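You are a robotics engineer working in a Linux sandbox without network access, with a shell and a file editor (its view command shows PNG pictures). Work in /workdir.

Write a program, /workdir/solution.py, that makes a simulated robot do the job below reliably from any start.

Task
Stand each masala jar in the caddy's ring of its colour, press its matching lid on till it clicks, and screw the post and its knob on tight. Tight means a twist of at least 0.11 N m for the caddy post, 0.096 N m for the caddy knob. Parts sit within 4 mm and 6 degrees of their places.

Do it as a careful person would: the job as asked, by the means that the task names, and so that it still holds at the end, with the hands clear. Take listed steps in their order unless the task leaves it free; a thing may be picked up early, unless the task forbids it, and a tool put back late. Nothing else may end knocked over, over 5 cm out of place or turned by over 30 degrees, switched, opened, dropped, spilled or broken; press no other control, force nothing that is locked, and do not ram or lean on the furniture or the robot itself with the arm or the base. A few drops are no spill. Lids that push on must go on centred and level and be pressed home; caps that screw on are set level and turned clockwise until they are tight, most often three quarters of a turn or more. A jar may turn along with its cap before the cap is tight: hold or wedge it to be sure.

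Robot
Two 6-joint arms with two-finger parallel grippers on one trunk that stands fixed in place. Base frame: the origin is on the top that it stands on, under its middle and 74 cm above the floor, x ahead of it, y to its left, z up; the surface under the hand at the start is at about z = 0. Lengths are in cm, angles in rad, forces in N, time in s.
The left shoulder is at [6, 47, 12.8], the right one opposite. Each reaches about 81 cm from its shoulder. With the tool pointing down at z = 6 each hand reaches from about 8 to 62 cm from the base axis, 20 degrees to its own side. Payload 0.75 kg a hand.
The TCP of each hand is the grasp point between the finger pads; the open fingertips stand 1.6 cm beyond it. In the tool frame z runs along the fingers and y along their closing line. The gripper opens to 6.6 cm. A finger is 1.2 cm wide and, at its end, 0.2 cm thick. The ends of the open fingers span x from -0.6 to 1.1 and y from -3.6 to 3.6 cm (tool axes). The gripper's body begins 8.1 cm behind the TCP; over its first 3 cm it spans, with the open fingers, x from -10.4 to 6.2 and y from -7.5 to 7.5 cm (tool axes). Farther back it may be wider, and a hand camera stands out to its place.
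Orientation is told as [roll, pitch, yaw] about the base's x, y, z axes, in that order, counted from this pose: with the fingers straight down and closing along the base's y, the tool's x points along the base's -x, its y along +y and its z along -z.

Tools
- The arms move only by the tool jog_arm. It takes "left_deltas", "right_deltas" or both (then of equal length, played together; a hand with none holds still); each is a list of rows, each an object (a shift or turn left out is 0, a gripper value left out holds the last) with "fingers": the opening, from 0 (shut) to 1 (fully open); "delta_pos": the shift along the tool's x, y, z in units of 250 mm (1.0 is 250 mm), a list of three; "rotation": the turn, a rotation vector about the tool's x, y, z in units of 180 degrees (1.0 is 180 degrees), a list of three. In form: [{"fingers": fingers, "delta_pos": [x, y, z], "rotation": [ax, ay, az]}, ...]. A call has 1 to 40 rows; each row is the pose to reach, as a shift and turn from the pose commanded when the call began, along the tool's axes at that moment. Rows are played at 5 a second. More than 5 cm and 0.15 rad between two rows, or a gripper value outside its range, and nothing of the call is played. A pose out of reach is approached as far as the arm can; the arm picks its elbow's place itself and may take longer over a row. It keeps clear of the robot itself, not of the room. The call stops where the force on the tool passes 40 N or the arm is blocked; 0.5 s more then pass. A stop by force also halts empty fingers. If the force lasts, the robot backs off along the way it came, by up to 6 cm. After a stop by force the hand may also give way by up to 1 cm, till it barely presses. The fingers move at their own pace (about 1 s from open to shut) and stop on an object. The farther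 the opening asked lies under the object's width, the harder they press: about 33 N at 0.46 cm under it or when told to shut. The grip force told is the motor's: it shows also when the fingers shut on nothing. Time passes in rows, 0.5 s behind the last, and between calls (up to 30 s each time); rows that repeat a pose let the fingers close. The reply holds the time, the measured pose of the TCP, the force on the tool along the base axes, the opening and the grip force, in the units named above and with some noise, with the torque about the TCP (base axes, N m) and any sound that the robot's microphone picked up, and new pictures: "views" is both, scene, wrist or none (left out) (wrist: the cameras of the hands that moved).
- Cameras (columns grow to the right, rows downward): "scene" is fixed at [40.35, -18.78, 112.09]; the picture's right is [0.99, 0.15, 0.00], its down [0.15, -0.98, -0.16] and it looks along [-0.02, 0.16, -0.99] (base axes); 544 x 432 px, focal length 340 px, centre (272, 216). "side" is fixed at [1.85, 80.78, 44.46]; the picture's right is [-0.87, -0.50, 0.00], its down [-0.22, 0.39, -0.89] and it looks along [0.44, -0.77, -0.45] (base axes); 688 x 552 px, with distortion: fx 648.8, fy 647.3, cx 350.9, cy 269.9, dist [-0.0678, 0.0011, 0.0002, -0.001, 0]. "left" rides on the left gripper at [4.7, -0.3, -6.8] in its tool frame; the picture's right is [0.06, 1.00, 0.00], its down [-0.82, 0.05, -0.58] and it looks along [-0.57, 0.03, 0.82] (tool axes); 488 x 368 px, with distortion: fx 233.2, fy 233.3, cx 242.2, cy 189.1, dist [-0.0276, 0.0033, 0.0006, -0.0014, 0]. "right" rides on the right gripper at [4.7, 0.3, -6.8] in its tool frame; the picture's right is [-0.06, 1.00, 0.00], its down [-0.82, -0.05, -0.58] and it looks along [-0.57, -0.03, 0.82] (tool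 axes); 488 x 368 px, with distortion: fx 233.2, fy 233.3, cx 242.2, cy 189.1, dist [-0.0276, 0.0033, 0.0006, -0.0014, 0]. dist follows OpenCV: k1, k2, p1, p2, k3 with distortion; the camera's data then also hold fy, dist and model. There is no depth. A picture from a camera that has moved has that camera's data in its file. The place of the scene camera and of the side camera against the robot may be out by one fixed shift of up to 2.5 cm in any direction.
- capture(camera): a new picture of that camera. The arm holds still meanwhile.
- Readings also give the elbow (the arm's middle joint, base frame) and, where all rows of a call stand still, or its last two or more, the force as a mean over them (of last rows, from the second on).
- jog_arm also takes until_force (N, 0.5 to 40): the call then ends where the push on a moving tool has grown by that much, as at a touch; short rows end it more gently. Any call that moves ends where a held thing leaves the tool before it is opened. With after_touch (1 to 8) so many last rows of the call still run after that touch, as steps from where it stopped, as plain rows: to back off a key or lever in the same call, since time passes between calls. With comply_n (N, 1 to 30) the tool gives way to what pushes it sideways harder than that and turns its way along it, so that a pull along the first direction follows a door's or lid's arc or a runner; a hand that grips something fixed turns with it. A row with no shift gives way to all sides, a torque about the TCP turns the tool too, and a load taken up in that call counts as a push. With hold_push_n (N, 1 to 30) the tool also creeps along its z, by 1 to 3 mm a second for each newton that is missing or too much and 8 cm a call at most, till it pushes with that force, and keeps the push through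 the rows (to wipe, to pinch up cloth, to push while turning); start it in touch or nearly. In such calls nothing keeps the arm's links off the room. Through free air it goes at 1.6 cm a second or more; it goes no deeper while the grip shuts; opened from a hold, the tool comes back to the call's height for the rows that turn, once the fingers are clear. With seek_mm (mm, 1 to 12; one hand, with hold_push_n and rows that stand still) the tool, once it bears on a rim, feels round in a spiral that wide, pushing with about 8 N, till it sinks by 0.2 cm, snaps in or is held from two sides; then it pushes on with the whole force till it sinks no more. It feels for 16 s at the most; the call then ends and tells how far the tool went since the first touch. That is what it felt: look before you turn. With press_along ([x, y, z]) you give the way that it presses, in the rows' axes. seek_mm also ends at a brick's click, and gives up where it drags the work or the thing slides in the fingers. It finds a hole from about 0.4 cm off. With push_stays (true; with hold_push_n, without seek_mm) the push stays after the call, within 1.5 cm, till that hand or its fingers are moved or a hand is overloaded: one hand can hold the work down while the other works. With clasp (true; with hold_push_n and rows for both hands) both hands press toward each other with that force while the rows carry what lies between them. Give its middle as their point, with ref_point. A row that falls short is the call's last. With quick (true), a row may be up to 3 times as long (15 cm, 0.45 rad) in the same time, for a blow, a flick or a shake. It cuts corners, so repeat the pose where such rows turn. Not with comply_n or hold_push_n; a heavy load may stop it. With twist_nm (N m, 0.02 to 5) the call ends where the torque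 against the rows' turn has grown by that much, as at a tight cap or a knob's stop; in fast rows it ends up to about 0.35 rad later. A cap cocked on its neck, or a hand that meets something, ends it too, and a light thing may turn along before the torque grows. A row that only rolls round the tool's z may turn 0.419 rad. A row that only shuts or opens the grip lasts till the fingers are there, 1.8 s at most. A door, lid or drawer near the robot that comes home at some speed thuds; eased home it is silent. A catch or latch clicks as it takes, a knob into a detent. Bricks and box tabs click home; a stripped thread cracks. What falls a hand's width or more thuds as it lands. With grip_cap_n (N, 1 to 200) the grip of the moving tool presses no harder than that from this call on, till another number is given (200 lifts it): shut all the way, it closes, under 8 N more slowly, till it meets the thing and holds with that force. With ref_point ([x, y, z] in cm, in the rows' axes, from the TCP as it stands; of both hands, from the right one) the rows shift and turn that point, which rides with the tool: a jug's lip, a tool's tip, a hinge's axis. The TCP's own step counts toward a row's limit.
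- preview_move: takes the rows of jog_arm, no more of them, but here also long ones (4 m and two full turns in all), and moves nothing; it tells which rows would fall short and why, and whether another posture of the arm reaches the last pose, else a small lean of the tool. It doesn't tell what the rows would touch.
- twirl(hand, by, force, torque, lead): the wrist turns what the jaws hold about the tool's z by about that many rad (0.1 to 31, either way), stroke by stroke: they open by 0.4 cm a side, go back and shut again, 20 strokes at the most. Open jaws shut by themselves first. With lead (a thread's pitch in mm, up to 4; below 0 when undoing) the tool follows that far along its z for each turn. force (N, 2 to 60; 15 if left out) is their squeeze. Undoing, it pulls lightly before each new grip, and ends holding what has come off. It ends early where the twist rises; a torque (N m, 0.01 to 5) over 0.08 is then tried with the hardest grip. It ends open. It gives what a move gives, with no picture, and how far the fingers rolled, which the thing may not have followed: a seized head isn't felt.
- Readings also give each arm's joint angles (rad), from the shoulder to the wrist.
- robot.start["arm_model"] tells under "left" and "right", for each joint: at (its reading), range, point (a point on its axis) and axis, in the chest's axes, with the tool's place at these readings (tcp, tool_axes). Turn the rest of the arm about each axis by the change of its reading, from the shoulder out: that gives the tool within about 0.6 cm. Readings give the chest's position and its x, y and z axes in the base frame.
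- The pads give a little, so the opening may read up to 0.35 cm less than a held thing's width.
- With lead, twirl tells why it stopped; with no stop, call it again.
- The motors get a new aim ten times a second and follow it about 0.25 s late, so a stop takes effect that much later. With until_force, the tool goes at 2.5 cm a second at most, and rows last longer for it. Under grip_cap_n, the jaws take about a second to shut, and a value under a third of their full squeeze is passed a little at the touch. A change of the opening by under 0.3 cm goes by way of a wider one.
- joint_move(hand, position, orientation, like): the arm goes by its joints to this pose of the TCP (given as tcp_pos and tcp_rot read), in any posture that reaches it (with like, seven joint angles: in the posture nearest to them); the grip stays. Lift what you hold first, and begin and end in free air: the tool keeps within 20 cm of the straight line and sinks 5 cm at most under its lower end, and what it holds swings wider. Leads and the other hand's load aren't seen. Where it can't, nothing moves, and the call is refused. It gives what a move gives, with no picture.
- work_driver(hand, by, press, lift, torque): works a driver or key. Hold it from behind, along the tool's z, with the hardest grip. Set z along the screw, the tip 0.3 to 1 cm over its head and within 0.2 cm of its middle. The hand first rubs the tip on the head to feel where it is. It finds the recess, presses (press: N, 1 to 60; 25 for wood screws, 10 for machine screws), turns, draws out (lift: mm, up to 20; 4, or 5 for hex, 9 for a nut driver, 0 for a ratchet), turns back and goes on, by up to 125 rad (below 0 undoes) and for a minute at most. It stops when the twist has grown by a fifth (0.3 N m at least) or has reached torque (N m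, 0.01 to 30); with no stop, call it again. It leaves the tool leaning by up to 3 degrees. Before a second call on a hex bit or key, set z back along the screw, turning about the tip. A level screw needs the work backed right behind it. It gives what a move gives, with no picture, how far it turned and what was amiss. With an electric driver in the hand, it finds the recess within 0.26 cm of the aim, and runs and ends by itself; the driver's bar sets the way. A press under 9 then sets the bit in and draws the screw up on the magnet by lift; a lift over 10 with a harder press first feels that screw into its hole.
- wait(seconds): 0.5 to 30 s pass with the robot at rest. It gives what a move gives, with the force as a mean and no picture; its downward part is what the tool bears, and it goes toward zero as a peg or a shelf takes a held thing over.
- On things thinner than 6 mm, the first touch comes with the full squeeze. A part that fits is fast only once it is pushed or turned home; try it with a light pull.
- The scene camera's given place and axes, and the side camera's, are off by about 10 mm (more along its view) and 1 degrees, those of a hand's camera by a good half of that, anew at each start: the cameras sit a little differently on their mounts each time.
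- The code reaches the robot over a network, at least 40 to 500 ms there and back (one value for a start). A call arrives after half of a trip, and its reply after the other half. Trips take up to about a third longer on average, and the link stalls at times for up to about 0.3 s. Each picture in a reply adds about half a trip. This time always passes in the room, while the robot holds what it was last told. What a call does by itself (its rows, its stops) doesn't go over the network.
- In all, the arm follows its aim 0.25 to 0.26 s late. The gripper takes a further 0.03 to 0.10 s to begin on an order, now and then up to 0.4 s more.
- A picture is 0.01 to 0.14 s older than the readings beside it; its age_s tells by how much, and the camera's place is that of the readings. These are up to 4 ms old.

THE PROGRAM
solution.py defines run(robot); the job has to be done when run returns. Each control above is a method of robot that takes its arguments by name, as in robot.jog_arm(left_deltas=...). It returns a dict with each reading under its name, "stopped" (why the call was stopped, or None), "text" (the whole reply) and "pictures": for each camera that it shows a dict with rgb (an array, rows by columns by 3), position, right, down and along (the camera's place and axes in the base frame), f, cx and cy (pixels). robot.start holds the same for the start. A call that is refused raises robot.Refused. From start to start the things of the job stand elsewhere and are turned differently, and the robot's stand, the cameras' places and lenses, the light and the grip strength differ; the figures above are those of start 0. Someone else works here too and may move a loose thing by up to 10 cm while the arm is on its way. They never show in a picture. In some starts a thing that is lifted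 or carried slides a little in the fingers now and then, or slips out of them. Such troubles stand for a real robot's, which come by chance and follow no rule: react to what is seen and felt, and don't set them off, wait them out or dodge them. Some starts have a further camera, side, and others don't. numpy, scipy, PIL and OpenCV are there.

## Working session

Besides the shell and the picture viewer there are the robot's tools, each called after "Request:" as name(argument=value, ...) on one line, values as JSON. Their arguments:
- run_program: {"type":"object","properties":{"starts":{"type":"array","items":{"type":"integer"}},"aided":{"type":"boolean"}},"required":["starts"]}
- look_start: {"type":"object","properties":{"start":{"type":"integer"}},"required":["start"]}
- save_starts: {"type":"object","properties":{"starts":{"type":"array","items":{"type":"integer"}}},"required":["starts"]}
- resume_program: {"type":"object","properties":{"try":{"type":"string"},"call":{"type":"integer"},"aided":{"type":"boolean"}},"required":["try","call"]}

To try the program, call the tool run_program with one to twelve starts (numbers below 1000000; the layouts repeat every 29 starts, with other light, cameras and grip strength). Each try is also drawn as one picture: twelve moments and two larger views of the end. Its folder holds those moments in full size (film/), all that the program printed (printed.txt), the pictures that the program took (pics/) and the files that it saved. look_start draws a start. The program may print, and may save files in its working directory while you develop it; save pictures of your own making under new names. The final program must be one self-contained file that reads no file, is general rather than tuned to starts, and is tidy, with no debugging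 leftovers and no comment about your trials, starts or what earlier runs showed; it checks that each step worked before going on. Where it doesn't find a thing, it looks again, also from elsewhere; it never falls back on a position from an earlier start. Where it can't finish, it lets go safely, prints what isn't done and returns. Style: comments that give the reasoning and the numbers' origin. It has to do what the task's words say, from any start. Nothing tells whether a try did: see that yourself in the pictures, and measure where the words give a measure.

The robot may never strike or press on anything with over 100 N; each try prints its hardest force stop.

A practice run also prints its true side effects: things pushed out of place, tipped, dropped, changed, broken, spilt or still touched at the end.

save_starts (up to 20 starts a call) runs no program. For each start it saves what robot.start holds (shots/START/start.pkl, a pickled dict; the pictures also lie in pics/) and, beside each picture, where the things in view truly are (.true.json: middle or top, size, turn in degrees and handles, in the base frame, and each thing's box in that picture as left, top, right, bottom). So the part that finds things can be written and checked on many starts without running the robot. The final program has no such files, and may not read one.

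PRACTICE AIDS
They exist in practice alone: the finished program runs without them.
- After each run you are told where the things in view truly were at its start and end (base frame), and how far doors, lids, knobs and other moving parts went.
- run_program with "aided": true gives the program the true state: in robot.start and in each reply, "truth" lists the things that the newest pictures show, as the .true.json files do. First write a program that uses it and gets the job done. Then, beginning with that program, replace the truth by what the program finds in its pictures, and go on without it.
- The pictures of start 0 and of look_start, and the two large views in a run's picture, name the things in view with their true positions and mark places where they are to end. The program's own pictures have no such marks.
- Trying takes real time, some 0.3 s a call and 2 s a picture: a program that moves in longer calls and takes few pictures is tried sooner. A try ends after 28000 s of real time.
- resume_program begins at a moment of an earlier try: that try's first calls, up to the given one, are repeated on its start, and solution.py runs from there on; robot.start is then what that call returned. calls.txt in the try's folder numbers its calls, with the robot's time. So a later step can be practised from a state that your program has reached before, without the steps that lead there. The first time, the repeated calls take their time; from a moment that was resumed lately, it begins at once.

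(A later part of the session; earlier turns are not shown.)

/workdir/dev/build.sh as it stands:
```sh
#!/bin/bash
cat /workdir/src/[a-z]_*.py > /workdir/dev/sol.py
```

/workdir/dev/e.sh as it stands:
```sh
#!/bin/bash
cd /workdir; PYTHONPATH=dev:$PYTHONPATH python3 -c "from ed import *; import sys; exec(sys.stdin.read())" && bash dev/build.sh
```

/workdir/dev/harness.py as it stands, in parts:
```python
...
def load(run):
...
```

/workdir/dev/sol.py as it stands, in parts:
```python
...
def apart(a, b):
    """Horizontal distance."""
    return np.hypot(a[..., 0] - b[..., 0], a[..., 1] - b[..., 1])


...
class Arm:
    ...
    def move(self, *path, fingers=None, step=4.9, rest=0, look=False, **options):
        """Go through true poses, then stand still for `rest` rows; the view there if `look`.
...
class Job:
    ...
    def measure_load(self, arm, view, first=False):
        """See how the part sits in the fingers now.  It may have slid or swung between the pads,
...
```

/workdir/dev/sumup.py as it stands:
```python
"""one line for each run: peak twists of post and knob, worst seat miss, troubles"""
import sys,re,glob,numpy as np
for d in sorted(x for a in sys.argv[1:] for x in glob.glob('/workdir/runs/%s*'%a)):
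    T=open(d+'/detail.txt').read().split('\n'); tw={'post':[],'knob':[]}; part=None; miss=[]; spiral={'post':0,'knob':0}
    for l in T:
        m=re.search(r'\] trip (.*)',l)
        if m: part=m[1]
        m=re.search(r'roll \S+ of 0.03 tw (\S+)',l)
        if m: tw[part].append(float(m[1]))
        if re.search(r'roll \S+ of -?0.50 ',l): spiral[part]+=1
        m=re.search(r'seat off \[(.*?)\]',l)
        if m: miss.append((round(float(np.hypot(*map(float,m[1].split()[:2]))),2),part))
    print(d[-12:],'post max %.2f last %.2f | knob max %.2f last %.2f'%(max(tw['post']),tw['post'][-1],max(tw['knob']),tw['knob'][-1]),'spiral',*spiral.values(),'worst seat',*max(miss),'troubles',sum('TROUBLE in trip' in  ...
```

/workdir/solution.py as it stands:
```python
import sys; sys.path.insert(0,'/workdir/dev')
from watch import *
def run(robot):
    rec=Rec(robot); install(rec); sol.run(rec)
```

```bash
cd /workdir; cp tmp/sol_063.py solution.py; python3 dev/sumup.py 064; for s in 1034 1053; do echo "=== $s"; awk '/trip knob/{f=1} f' runs/064_start$s/detail.txt | awk '/ screw /{exit} {print}' | cut -c1-170; done
```

```text
64_start1034 post max 0.25 last 0.25 | knob max 0.35 last 0.35 spiral 0 1 worst seat 0.25 orange lid troubles 1
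64_start1039 post max 0.28 last 0.28 | knob max 0.37 last 0.37 spiral 0 0 worst seat 0.18 orange jar troubles 0
64_start1046 post max 0.13 last -0.03 | knob max 0.26 last 0.26 spiral 0 1 worst seat 0.28 yellow jar troubles 0
64_start1047 post max 0.24 last 0.24 | knob max 0.38 last 0.38 spiral 0 0 worst seat 0.21 orange lid troubles 0
64_start1048 post max 0.28 last 0.28 | knob max 0.34 last 0.34 spiral 0 0 worst seat 0.17 yellow jar troubles 0
64_start1049 post max 0.19 last 0.04 | knob max 0.34 last 0.34 spiral 0 0 worst seat 0.2 green lid troubles 0
64_start1050 post max 0.28 last 0.28 | knob max 0.33 last 0.33 spiral 0 0 worst seat 0.21 yellow jar troubles 0
64_start1051 post max 0.25 last 0.25 | knob max 0.32 last 0.32 spiral 0 0 worst seat 0.17 red lid troubles 0
64_start1052 post max 0.23 last 0.23 | knob max 0.27 last 0.27 spiral 0 0 worst seat 0.27 yellow lid troubles 0
64_start1053 post max 0.23 last 0.18 | knob max 0.30 last 0.30 spiral 0 0 worst seat 0.18 yellow lid troubles 1
64_start1054 post max 0.28 last 0.28 | knob max 0.45 last 0.45 spiral 0 0 worst seat 0.26 yellow lid troubles 0
64_start1055 post max 0.22 last 0.08 | knob max 0.27 last 0.27 spiral 0 0 worst seat 0.21 red lid troubles 0
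=== 1034
[445 t=896.7] trip knob
[445 t=896.7] plan knob
  plan right lean 0.00 yaws 1.24 0.82 from [24.353  5.931  0.2  ] wait None
[445 t=896.7] pick right knob 
  [448] fit refit: d [-0.482 -0.346 -0.048] turn [ 0.  0. -0.] sup 0.15 n 8
  [448] fit refit: d [ 0.027 -0.714 -0.008] turn [ 0. -0. -0.] sup 0.21 n 9
  [448] fit refit: d [-0.094  0.01   0.023] turn [-0.  0. -0.] sup 0.17 n 6
  [448] fit refit: d [-0.062  0.005  0.008] turn [-0.  0. -0.] sup 0.12 n 6
  [449] fit refit: d [-1.282 -0.37  -0.041] turn [ 0. -0. -0.] sup 0.37 n 20
[449 t=909.5] recover
[449 t=909.5] trip knob
[449 t=909.5] search knob
  [453] locate knob False 6.3s 0.29/38 0.37/54 0.34/54 0.33/59 0.34/47 0.41/49 0.63/38 0.36/50 0.53/46 0.42/56 0.37/60 0.27/54 0.43/54
     middle [31.597 -5.364  7.936] tilt 62 
  [461] locate knob False 15.4s 0.65/78 0.57/72 0.49/51 0.50/61 0.45/41 0.50/65 0.34/104 0.49/71 0.28/119 0.28/79 0.40/58 0.32/115 0.00/0
     middle [54.452  0.961  3.436] tilt 35 
[470 t=994.6] plan knob
  plan right lean 0.00 yaws 0.06 0.82 from [ 53.515 -44.231   0.2  ] wait None
[470 t=994.6] pick right knob 
  [471] fit refit: d [ 0.006 -0.037  0.232] turn [ 0. -0. -0.] sup 0.81 n 44
  [473] steer r -0.02 t 0.09 z -0.23 ang 0.014 F [-1.4, 0.5, 1.4]
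  [473] fit refit: d [-0.106  0.027 -0.037] turn [ 0.  0. -0.] sup 0.50 n 27
  [474] steer r 0.20 t 0.04 z 0.00 ang 0.008 F [-0.9, 0.7, 1.7]
  [475] steer r 0.05 t 0.02 z 0.05 ang 0.008 F [0.4, 0.1, 1.7]
  width 3.6 grip 32.8
[476 t=1010.4] bring_over right 
  [477] load: d [ 0.074  0.005 -0.058] turn [ 0. -0.  0.] foot [0.047 0.005 2.733] at [41.247 -9.206 14.947]
  [477] fit fit_caddy: d [-0.006 -0.013  0.11 ] turn [-0.     0.     0.054] sup 0.75 n 548
  [477] fit bring_over: d [-0.023 -0.014 -0.022] turn [-0. -0.  0.] sup 0.78 n 116
  [479] steer r -0.06 t 0.05 z 0.02 ang 0.012 F [5.9, 7.6, 2.7]
  [479] load: d [-0.006 -0.009  0.018] turn [-0. -0. -0.] foot [ 0.041 -0.004  2.751] at [ 39.165 -11.32   14.533]
  [479] fit fit_caddy: d [ 0.036 -0.009 -0.01 ] turn [-0.     0.    -0.037] sup 0.71 n 484
  [480] steer r -0.02 t 0.08 z 0.04 ang 0.010 F [6.0, 7.4, 1.0]
  [481] steer r -0.04 t 0.04 z -0.01 ang 0.011 F [2.8, 4.0, -0.3]
[481 t=1020.5] find_thread right  
  [482] steer r -0.02 t -0.02 z 0.17 ang 0.009 F [3.9, 5.3, 1.5]
  [483] steer r -0.06 t 0.03 z 0.18 ang 0.007 F [2.6, 3.7, 4.9]
  [484] steer r -0.05 t 0.03 z 0.49 ang 0.003 F [0.1, 1.3, 7.6]
  [485] roll -0.50 of -0.50 tw -0.046
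  [486] steer r -0.03 t -0.10 z 0.00 ang 0.005 F [-0.6, -0.1, 3.9]
  [487] steer r -0.01 t -0.11 z 0.47 ang 0.014 F [-0.1, -0.5, 9.5]
  [488] load: d [ 0.011  0.001 -0.023] turn [0. 0. 0.] foot [ 0.052 -0.003  2.728] at [ 39.293 -11.36   13.182]
  TROUBLE in find_thread the knob did not find its stud
  TROUBLE in trip the knob did not find its stud
[488 t=1028.0] recover
[490 t=1030.3] put_down right   
  [491] load: d [0.061 0.    0.268] turn [0. 0. 0.] foot [ 0.112 -0.003  2.996] at [16.87  -0.767  2.365]
  [492] steer r 0.06 t -0.03 z 0.26 ang 0.004 F [-1.0, 0.6, 2.3]
  [493] steer r 0.02 t -0.00 z 0.07 ang 0.004 F [0.0, -0.5, 7.8]
  [494] steer r 0.20 t -0.00 z 0.42 ang 0.005 F [-0.8, -1.1, 14.6]
  [496] fit refit: d [-0.045  0.271 -0.255] turn [-0. -0. -0.] sup 0.55 n 35
[496 t=1040.5] trip knob
[496 t=1040.5] plan knob
  plan right lean 0.00 yaws 1.34 0.82 from [16.96  -0.522 -0.055] wait None
[496 t=1040.5] pick right knob 
  [497] fit refit: d [-0.019 -0.03  -0.072] turn [ 0. -0. -0.] sup 0.87 n 47
  [499] steer r -0.04 t -0.03 z 0.03 ang 0.013 F [-1.1, 0.5, 1.9]
  [499] fit refit: d [-0.004  0.044 -0.107] turn [-0.  0.  0.] sup 0.78 n 42
  [500] steer r -0.19 t -0.05 z 0.06 ang 0.013 F [-0.4, 0.6, 1.4]
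  [501] steer r -0.09 t -0.05 z -0.16 ang 0.017 F [0.5, -1.0, 2.0]
  width 3.59 grip 32.6
[502 t=1051.8] bring_over right 
  [503] load: d [0.048 0.007 0.084] turn [-0.  0. -0.] foot [-0.026  0.007  2.734] at [37.419 -5.328 15.018]
  [503] fit fit_caddy: d [-0.08  -0.009 -0.04 ] turn [-0.     0.    -0.007] sup 0.69 n 529
  [503] fit bring_over: d [-0.023  0.025  0.057] turn [-0.  0. -0.] sup 0.80 n 118
  [505] steer r -0.09 t -0.01 z -0.23 ang 0.013 F [5.1, 6.4, 0.5]
  [505] load: d [-0.018 -0.013  0.029] turn [-0.  0. -0.] foot [-0.045 -0.005  2.763] at [ 39.158 -11.359  14.214]
  [505] fit fit_caddy: d [ 0.07  -0.002  0.005] turn [-0.     0.     0.028] sup 0.68 n 466
  [506] steer r 0.08 t 0.04 z 0.35 ang 0.003 F [4.6, 4.6, 0.6]
  [507] steer r 0.08 t 0.04 z -0.06 ang 0.003 F [4.4, 5.8, 0.7]
  [508] steer r -0.04 t 0.03 z -0.21 ang 0.007 F [5.1, 6.6, 1.4]
[508 t=1062.6] find_thread right  
  [509] steer r -0.00 t 0.01 z 0.11 ang 0.005 F [4.6, 4.8, 1.4]
  [510] steer r -0.04 t 0.01 z -0.01 ang 0.006 F [4.2, 4.8, 0.5]
  [511] steer r -0.03 t 0.01 z 0.41 ang 0.001 F [2.6, 4.1, 6.6]
  [512] load: d [ 0.016  0.005 -0.031] turn [-0.  0. -0.] foot [-0.029 -0.     2.733] at [ 39.189 -11.329  12.968]
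  on stud z 0.63
=== 1053
[445 t=863.3] trip knob
[445 t=863.3] plan knob
  plan right lean 0.00 yaws 0.27 1.36 from [ 54.967 -33.677   0.2  ] wait (array([16. , -0.3,  0. ]), array([0., 0., 1.]))
[448 t=871.2] pick right knob 
  [449] fit refit: d [-0.147  0.025  0.089] turn [ 0.  0. -0.] sup 0.76 n 41
  [451] steer r -0.09 t 0.16 z 0.11 ang 0.006 F [-1.0, 0.6, 2.5]
  [451] fit refit: d [-0.041 -0.005 -0.044] turn [ 0. -0.  0.] sup 0.67 n 36
  [452] steer r -0.15 t 0.15 z 0.18 ang 0.006 F [0.9, 0.2, 1.7]
  [453] steer r -0.06 t 0.18 z 0.09 ang 0.003 F [-3.0, -0.5, 5.4]
  [454] steer r -0.05 t 0.18 z 0.01 ang 0.004 F [-6.4, -1.5, 4.5]
  [455] steer r -0.01 t 0.19 z 0.00 ang 0.012 F [-6.4, -2.3, 5.1]
  width 3.61 grip 33.6
[456 t=882.0] put_down right   
  [457] load: d [-0.044  0.02  -0.08 ] turn [-0.  0.  0.] foot [0.085 0.02  2.88 ] at [16.12   0.058  3.464]
  [458] steer r -0.08 t -0.02 z 0.03 ang 0.009 F [0.6, -0.1, 0.8]
  [459] steer r -0.04 t -0.00 z 0.11 ang 0.009 F [0.3, 0.6, 9.5]
  [460] steer r 0.14 t -0.01 z 0.46 ang 0.010 F [-0.5, -0.6, 12.3]
  [462] fit refit: d [ 0.028  0.11  -0.127] turn [-0. -0.  0.] sup 0.41 n 22
  [462] fit refit: d [ 0.039  0.232 -0.23 ] turn [-0.  0.  0.] sup 0.37 n 20
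[462 t=895.1] recover
[462 t=895.1] trip knob
[462 t=895.1] plan knob
  plan left lean 0.06 yaws -1.36 -0.91 from [16.152  0.082  0.309] wait None
[463 t=902.0] pick left knob 
  [464] fit refit: d [ 0.103  0.062 -0.074] turn [0. 0. 0.] sup 0.87 n 47
  [466] steer r -0.02 t -0.08 z -0.15 ang 0.010 F [-0.2, -0.8, 2.1]
  [466] fit refit: d [-0.035  0.037 -0.056] turn [0. 0. 0.] sup 0.72 n 42
  [467] steer r 0.00 t 0.09 z -0.06 ang 0.011 F [-0.3, -0.5, 1.9]
  [468] steer r -0.01 t 0.09 z 0.03 ang 0.008 F [-0.8, -0.8, 2.4]
  width 3.62 grip 33.2
[469 t=913.1] bring_over left 
  [470] load: d [0.017 0.002 0.003] turn [ 0.  0. -0.] foot [0.036 0.002 2.828] at [39.518  3.657 15.589]
  [470] fit fit_caddy: d [ 0.026 -0.094  0.04 ] turn [ 0.     0.    -0.095] sup 0.74 n 507
  [470] fit bring_over: d [ 0.007 -0.011  0.04 ] turn [-0.  0. -0.] sup 0.86 n 103
  [472] steer r 0.00 t -0.08 z -0.93 ang 0.021 F [8.3, -9.7, 2.7]
  [472] load: d [-0.008 -0.015  0.025] turn [-0.  0.  0.] foot [ 0.028 -0.013  2.853] at [39.561  3.578 13.551]
  [472] fit fit_caddy: d [-0.015  0.049 -0.024] turn [-0.     0.     0.076] sup 0.70 n 461
  [473] steer r 0.02 t -0.13 z -0.30 ang 0.007 F [7.2, -10.2, 3.0]
  [474] steer r 0.02 t -0.06 z -0.00 ang 0.002 F [0.7, -1.1, -1.8]
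  [475] steer r 0.02 t -0.01 z 0.02 ang 0.001 F [0.1, -0.7, -1.4]
[475 t=923.4] find_thread left  
  [476] steer r -0.08 t -0.02 z -0.08 ang 0.005 F [5.8, -8.9, 2.9]
  [477] steer r 0.01 t 0.00 z 0.50 ang 0.003 F [5.0, -8.9, 4.4]
  [478] steer r 0.02 t -0.01 z 0.49 ang 0.015 F [4.6, -7.0, 7.0]
  [479] load: d [-0.014  0.     0.018] turn [-0.  0.  0.] foot [ 0.014 -0.012  2.87 ] at [39.55   3.707 12.898]
  TROUBLE in find_thread the knob did not find its stud
  TROUBLE in trip the knob did not find its stud
[479 t=927.4] recover
[481 t=929.7] put_down left   
  [482] load: d [-0.032  0.012  0.019] turn [-0.  0.  0.] foot [-0.017 -0.     2.889] at [16.246  0.107  2.724]
  [483] steer r 0.08 t -0.02 z -0.01 ang 0.005 F [0.2, -0.8, 1.7]
  [484] steer r -0.03 t -0.05 z -0.00 ang 0.004 F [0.7, -0.7, 1.9]
  [485] steer r 0.06 t 0.02 z 0.18 ang 0.004 F [0.1, 0.9, 9.7]
  [487] fit refit: d [ 0.087 -0.113 -0.139] turn [0. 0. 0.] sup 0.70 n 46
[487 t=940.8] trip knob
[487 t=940.8] plan knob
  plan left lean 0.06 yaws -1.36 -0.91 from [16.243  0.032  0.061] wait None
[487 t=940.8] pick left knob 
  [488] fit refit: d [-0.053 -0.084 -0.106] turn [ 0. -0.  0.] sup 0.76 n 41
  [490] steer r 0.07 t 0.06 z -0.17 ang 0.010 F [0.2, -0.9, 1.9]
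  [490] fit refit: d [-0.049 -0.005 -0.019] turn [0. 0. 0.] sup 0.60 n 35
  [491] steer r -0.18 t 0.14 z -0.06 ang 0.012 F [0.7, -1.0, 1.1]
  [492] steer r -0.13 t -0.08 z -0.20 ang 0.015 F [-0.4, 1.7, 2.3]
  width 3.63 grip 33.1
[493 t=952.1] bring_over left 
  [494] load: d [ 0.022 -0.011  0.031] turn [-0.  0.  0.] foot [ 0.031 -0.011  2.732] at [35.162  0.2   16.419]
  [494] fit fit_caddy: d [-0.195  0.164  0.052] turn [-0.     0.    -0.404] sup 0.74 n 550
  [494] fit bring_over: d [ 0.048 -0.009  0.029] turn [-0.  0. -0.] sup 0.86 n 126
  [496] steer r -0.05 t 0.06 z -0.26 ang 0.007 F [7.4, -10.3, 2.4]
  [496] load: d [ 0.024  0.001 -0.021] turn [-0. -0. -0.] foot [ 0.055 -0.01   2.711] at [39.455  3.953 14.295]
  [496] fit fit_caddy: d [-0.027  0.092 -0.047] turn [-0.     0.    -0.087] sup 0.73 n 467
  [497] steer r -0.08 t -0.04 z -0.01 ang 0.009 F [8.4, -10.7, 3.2]
  [498] steer r -0.09 t -0.05 z 0.01 ang 0.009 F [3.0, -2.5, -1.2]
  [499] steer r -0.08 t -0.05 z 0.03 ang 0.007 F [0.1, 1.2, -3.4]
  [500] steer r 0.14 t -0.05 z 0.50 ang 0.005 F [-2.7, 4.4, -3.7]
  [501] steer r 0.15 t -0.06 z 0.12 ang 0.007 F [3.6, -4.2, 1.9]
[501 t=964.2] find_thread left  
  [502] steer r -0.02 t -0.07 z -0.69 ang 0.006 F [7.0, -8.8, 2.3]
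  [503] steer r -0.05 t -0.06 z 0.03 ang 0.006 F [7.7, -10.5, 2.7]
  [504] steer r -0.10 t -0.05 z 0.15 ang 0.009 F [4.5, -6.8, 3.6]
  [505] steer r 0.01 t -0.00 z 0.50 ang 0.004 F [4.9, -7.2, 5.1]
  [506] load: d [ 0.012 -0.008 -0.008] turn [-0.  0.  0.] foot [ 0.067 -0.018  2.703] at [39.315  3.98  12.926]
  on stud z 0.59
```

```bash
cd /workdir; grep -E "^(477|478|479|480) " runs/064_start1053/replies.txt | cut -c1-330; grep -E "^(484|485|486|487|488|489) " runs/064_start1034/replies.txt | cut -c1-330; echo; for d in runs/05[79]_start* runs/064_start*; do grep -E "find_thread jog_arm.*views" $d/replies.txt | sed -E 's/.* F\[([^]]*)\].*/\1/' | awk -F, '{printf "%s ", $3}'; done; echo; awk '/trip post/{f=1} f' runs/064_start1046/detail.txt | grep -E "roll|stroke|regrip z|trip|check_seat|seat off" | cut -c1-110 | tr '\n' ';' | sed 's/  */ /g' | cut -c1-3500
```

```text
477 t=925.1 find_thread jog_arm {'left_deltas': 1} | [39.39, 3.12, 15.93] [0.017, -0.08, -0.897] F[5.0, -8.9, 4.4] T[0.27, 0.11, 0.05] w3.62 g33.3 | 
478 t=926.2 find_thread jog_arm {'left_deltas': 1} | [39.37, 3.13, 15.93] [0.017, -0.092, -0.897] F[4.6, -7.0, 7.0] T[0.21, 0.16, 0.05] w3.62 g33.1 | 
479 t=927.4 find_thread jog_arm {'left_deltas': 3, 'views': 'wrist'} | [39.36, 3.13, 15.93] [0.016, -0.092, -0.899] F[1.9, -3.5, 1.9] T[0.06, 0.02, 0.07] w3.62 g33.6 | 
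480 t=928.6 recover jog_arm {'left_deltas': 1} | [39.36, 3.13, 15.93] [0.016, -0.092, -0.899] F[1.9, -3.9, 1.6] T[0.15, 0.04, 0.02] w3.62 g33.3 | 
484 t=1023.2 find_thread jog_arm {'right_deltas': 1} | [39.69, -10.75, 15.8] [-0.069, -0.024, 0.78] F[0.1, 1.3, 7.6] T[-0.09, 0.2, 0.01] w3.6 g32.7 | 
485 t=1024.9 find_thread jog_arm {'right_deltas': 4} | [39.72, -10.78, 15.81] [-0.08, 0.005, 1.276] F[1.6, 2.3, 6.9] T[-0.06, 0.16, -0.02] w3.6 g33.2 | 
486 t=1025.8 find_thread jog_arm {'right_deltas': 1} | [39.71, -10.78, 15.81] [-0.08, 0.006, 1.278] F[-0.6, -0.1, 3.9] T[-0.06, 0.13, -0.02] w3.6 g33.3 | 
487 t=1026.7 find_thread jog_arm {'right_deltas': 1} | [39.71, -10.79, 15.79] [-0.084, -0.002, 1.278] F[-0.1, -0.5, 9.5] T[-0.02, 0.21, -0.01] w3.6 g32.9 | 
488 t=1028.0 find_thread jog_arm {'right_deltas': 3, 'views': 'wrist'} | [39.71, -10.78, 15.79] [-0.084, -0.002, 1.278] F[0.5, -0.4, 10.0] T[-0.09, 0.26, -0.01] w3.6 g32.3 | 
489 t=1029.2 recover jog_arm {'right_deltas': 1} | [39.7, -10.78, 15.79] [-0.084, -0.003, 1.278] F[-0.1, -1.1, 9.3] T[-0.04, 0.23, -0.01] w3.6 g33.1 | 

 7.2  3.4  9.5  5.5  4.0  12.4  5.8  4.2  5.2  3.3  5.7  4.2  5.0  5.2  6.6  4.4  5.3  4.6  4.2  4.7  3.6  4.7  3.8  6.4  7.3  6.6  5.2  2.7  4.5  3.5  4.7  3.8  11.7  5.3  9.2  3.7  6.6  4.1  4.4  7.1  3.8  6.3  5.6  11.0  8.2  5.8  4.7  10.0  5.6  5.6  4.3  6.1  5.4  4.2  4.5  5.7  7.1  4.3  9.4  4.7  6.7  7.0  3.3  4.8  4.4  5.8  1.9  4.4  5.6  5.7  12.2  6.9 
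[351 t=628.4] trip post;[364 t=654.3] trip post; [382] roll 2.40 of 2.40 tw 0.001; stroke end: tw 0.001 z 0.36 None; regrip z 0.35 width 1.68 foot [-0.043 -0. 8.038] []; [390] roll 4.90 of 4.90 tw 0.019; stroke end: tw 0.019 z 0.25 None; regrip z 0.28 width 1.70 foot [-0.071 0. 8.328] []; [396] roll 4.90 of 4.90 tw -0.024; stroke end: tw -0.024 z -0.03 None; regrip z 0.21 width 1.67 foot [-0.11 -0. 7.881] []; [405] roll 4.90 of 4.90 tw -0.002; stroke end: tw -0.002 z 0.08 None; regrip z 0.12 width 1.68 foot [-0.101 0. 8.267] []; [413] roll 1.87 of 4.90 tw -0.117; stroke end: tw -0.117 z 0.05 None; regrip z 0.08 width 1.65 foot [-0.1 -0. 8.389] []; [420] roll 0.03 of 0.03 tw 0.034; [421] roll 0.03 of 0.03 tw 0.061; [422] roll 0.03 of 0.03 tw 0.056; [423] roll 0.03 of 0.03 tw 0.124; [424] roll 0.03 of 0.03 tw 0.108; [425] roll 0.03 of 0.03 tw 0.126; [426] roll 0.03 of 0.03 tw 0.121; [427] roll 0.03 of 0.03 tw 0.101; [428] roll 0.03 of 0.03 tw 0.042; [429] roll 0.03 of 0.03 tw 0.080; [430] roll 0.03 of 0.03 tw 0.064; [431] roll 0.03 of 0.03 tw 0.076; [432] roll 0.03 of 0.03 tw 0.095; [433] roll 0.03 of 0.03 tw 0.030; [434] roll 0.03 of 0.03 tw 0.059; [435] roll 0.03 of 0.03 tw -0.029;[437 t=801.7] check_seat right post ; [437] fit check_seat: d [-0.193 0.04 0.119] turn [ 0.188 0.495 -0. ] sup 0.67 n 94; seat off [-0.008 -0.038 0. ] tilt 0.0 ;[437 t=801.7] trip knob;[451 t=830.4] trip knob; [469] roll -0.50 of -0.50 tw -0.038; [473] roll 3.00 of 3.00 tw 0.006; stroke end: tw 0.006 z 0.56 None; regrip z 0.61 width 3.68 foot [-0.036 -0. 3.668] []; [480] roll 4.80 of 4.80 tw 0.006; stroke end: tw 0.006 z 0.45 None; regrip z 0.54 width 3.62 foot [ 0.008 -0. 2.822] []; [489] roll 5.00 of 5.00 tw -0.015; stroke end: tw -0.015 z 0.45 None; regrip z 0.41 width 3.66 foot [-0.068 0. 3.343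] []; [496] roll 4.90 of 4.90 tw -0.041; stroke end: tw -0.041 z 0.28 None; regrip z 0.36 width 3.66 foot [-0.081 0. 2.948] []; [503] roll 4.90 of 4.90 tw -0.033; stroke end: tw -0.033 z 0.26 None; regrip z 0.24 width 3.65 foot [ 0.08 -0. 2.983] []; [511] roll 4.90 of 4.90 tw -0.016; stroke end: tw -0.016 z 0.15 None; regrip z 0.12 width 3.68 foot [ 0.013 -0. 3.216] []; [516] roll 4.90 of 4.90 tw -0.025; stroke end: tw -0.025 z 0.06 None; regrip z 0.22 width 3.59 foot [-0.104 -0. 3.251] []; [525] roll 4.90 of 4.90 tw 0.007; stroke end: tw 0.007 z 0.12 None; regrip z 0.02 width 3.62 foot [ 0.005 -0. 2.573] []; [534] roll 0.60 of 4.90 tw -0.179; stroke end: tw -0.179 z 0.00 None; regrip z 0.02 width 3.64 foot [-0.132 -0. 3.621] []; [540] roll 0.03 of 0.03 tw 0.099; [541] roll 0.03 of 0.03 tw 0.127; [542] roll 0.03 of 0.03 tw 0.143; [543] roll 0.03 of 0.03 tw 0.107; [544] roll 0.03 of 0.03 tw 0.116; [545] roll 0.03 of 0.03 tw 0.141; [546] roll 0.03 of 0.03 tw 0.152; [547] roll 0.03 of 0.03 tw 0.145; [548] roll 0.03 of 0.03 tw 0.121; [549] roll 0.03 of 0.03 tw 0.147; [550] roll 0.03 of 0.03 tw 0.155; [551] roll 0.03 of 0.03 tw 0.187; [552] roll 0.03 of 0.03 tw 0.201; [553] roll 0.03 of 0.03 tw 0.200; [554] roll 0.03 of 0.03 tw 0.262;[556 t=1058.9] check_seat right knob ; [556] fit check_seat: d [-0.024 0.051 -0.015] turn [1.822 0.141 0. ] sup 0.57 n 31; seat off [0.03 0.016 0. ] tilt 0.0 ;
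```

```bash
cd /workdir; rm -rf tmp/src_063; cp -r src tmp/src_063; dev/e.sh <<'EOF'
sub(G,'''        for k in range(18):
            over = goal + 0.06''','''        for k in range(17):   # the last turn is anticlockwise, which frees a thread that has caught unnoticed
            over = goal + 0.06''')
sub(G,'''                # It may just have slid in the fingers, and would fall over when they open.
                _, foot, _ = self.measure_load(arm, arm.move(look=True))
                if foot[2] < sunk and apart(foot, goal) < 0.4 and arm.push > 2:
                    arm.load.fast = True
                    return axes
                break
''','''                bears = arm.push > 2   # read at once: the joints' friction takes it over as the arm rests
                # It may just have slid in the fingers, and would fall over when they open.
                _, foot, _ = self.measure_load(arm, arm.move(look=True))
                if not bears or apart(foot, goal) > 0.4:
                    break
                if foot[2] < sunk:
                    arm.load.fast = True
                    return axes
''')
EOF
diff tmp/sol_063.py dev/sol.py; for d in runs/05[79]_start* runs/064_start*; do grep -B1 -E "find_thread jog_arm.*views" $d/replies.txt | grep -v -E "views|^--" | sed -E 's/.* F\[([^]]*)\].*/\1/' | awk -F, '{printf "%s ", $3}'; done; echo
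```

```text
1645c1645
<         for k in range(18):
---
>         for k in range(17):   # the last turn is anticlockwise, which frees a thread that has caught unnoticed
1650a1651
>                 bears = arm.push > 2   # read at once: the joints' friction takes it over as the arm rests
1653c1654,1656
<                 if foot[2] < sunk and apart(foot, goal) < 0.4 and arm.push > 2:
---
>                 if not bears or apart(foot, goal) > 0.4:
>                     break
>                 if foot[2] < sunk:
1656d1658
<                 break
 6.8  5.0  9.7  6.1  5.1  12.8  7.1  5.5  6.2  5.7  6.7  5.5  6.5  6.3  6.6  5.7  7.3  6.1  5.9  7.0  5.0  7.1  5.2  6.8  8.4  6.6  5.5  5.1  5.5  5.7  6.5  6.8  10.9  6.1  10.8  6.7  7.2  5.5  6.2  7.5  5.7  6.5  6.3  11.1  8.9  6.3  6.0  9.5  6.6  6.3  5.9  7.4  5.9  5.2  6.6  6.5  7.8  7.0  9.8  6.4  6.1  7.8  5.4  5.4  5.8  6.9  7.0  5.1  7.1  6.7  12.6  7.7 
```

```bash
cd /workdir; dev/e.sh <<'EOF'
sub(G,"# read at once: the joints' friction takes it over as the arm rests","# read at once, as it can fade by 5 N while the arm rests")
EOF
cp dev/sol.py solution.py; cp dev/sol.py tmp/sol_065.py; python3 -c "import solution"; awk 'length>120{print FNR}' solution.py; sed -n '/def find_thread/,/did not find its stud/p' solution.py; md5sum solution.py
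```

```text
    def find_thread(self, arm, goal, axes):
        """Lower the part onto its stud.  The hole is found within 1 mm only; a part that rests on
        the stud's tip slides in when it is turned to and fro under a light push."""
        sunk = goal[2] + (SEATS[arm.load.shape][1] + THREADS[arm.load.shape]) / 2   # between tip and thread
        for k in range(17):   # the last turn is anticlockwise, which frees a thread that has caught unnoticed
            over = goal + 0.06 * np.sqrt(k) * heading(2.4 * k)   # a sunflower spiral, out to 2.5 mm
            arm.centre(arm.foot, over, axes, 0.06, 1)
            self.bear_down(arm, over, axes, sunk)
            if arm.at(arm.foot)[2] < sunk:
                self.bear_down(arm, arm.at(arm.foot), axes, goal[2] - 0.3)
                bears = arm.push > 2   # read at once, as it can fade by 5 N while the arm rests
                # It may just have slid in the fingers, and would fall over when they open.
                _, foot, _ = self.measure_load(arm, arm.move(look=True))
                if not bears or apart(foot, goal) > 0.4:
                    break
                if foot[2] < sunk:
                    arm.load.fast = True
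                    return axes
            axes = about_z(-arm.roll(arm.foot, axes, 0.5 if k % 2 else -0.5)) @ axes
        raise Trouble(f"the {arm.load.name} did not find its stud")
431614d639952fb9e6ac8bff3b251b25  solution.py
```

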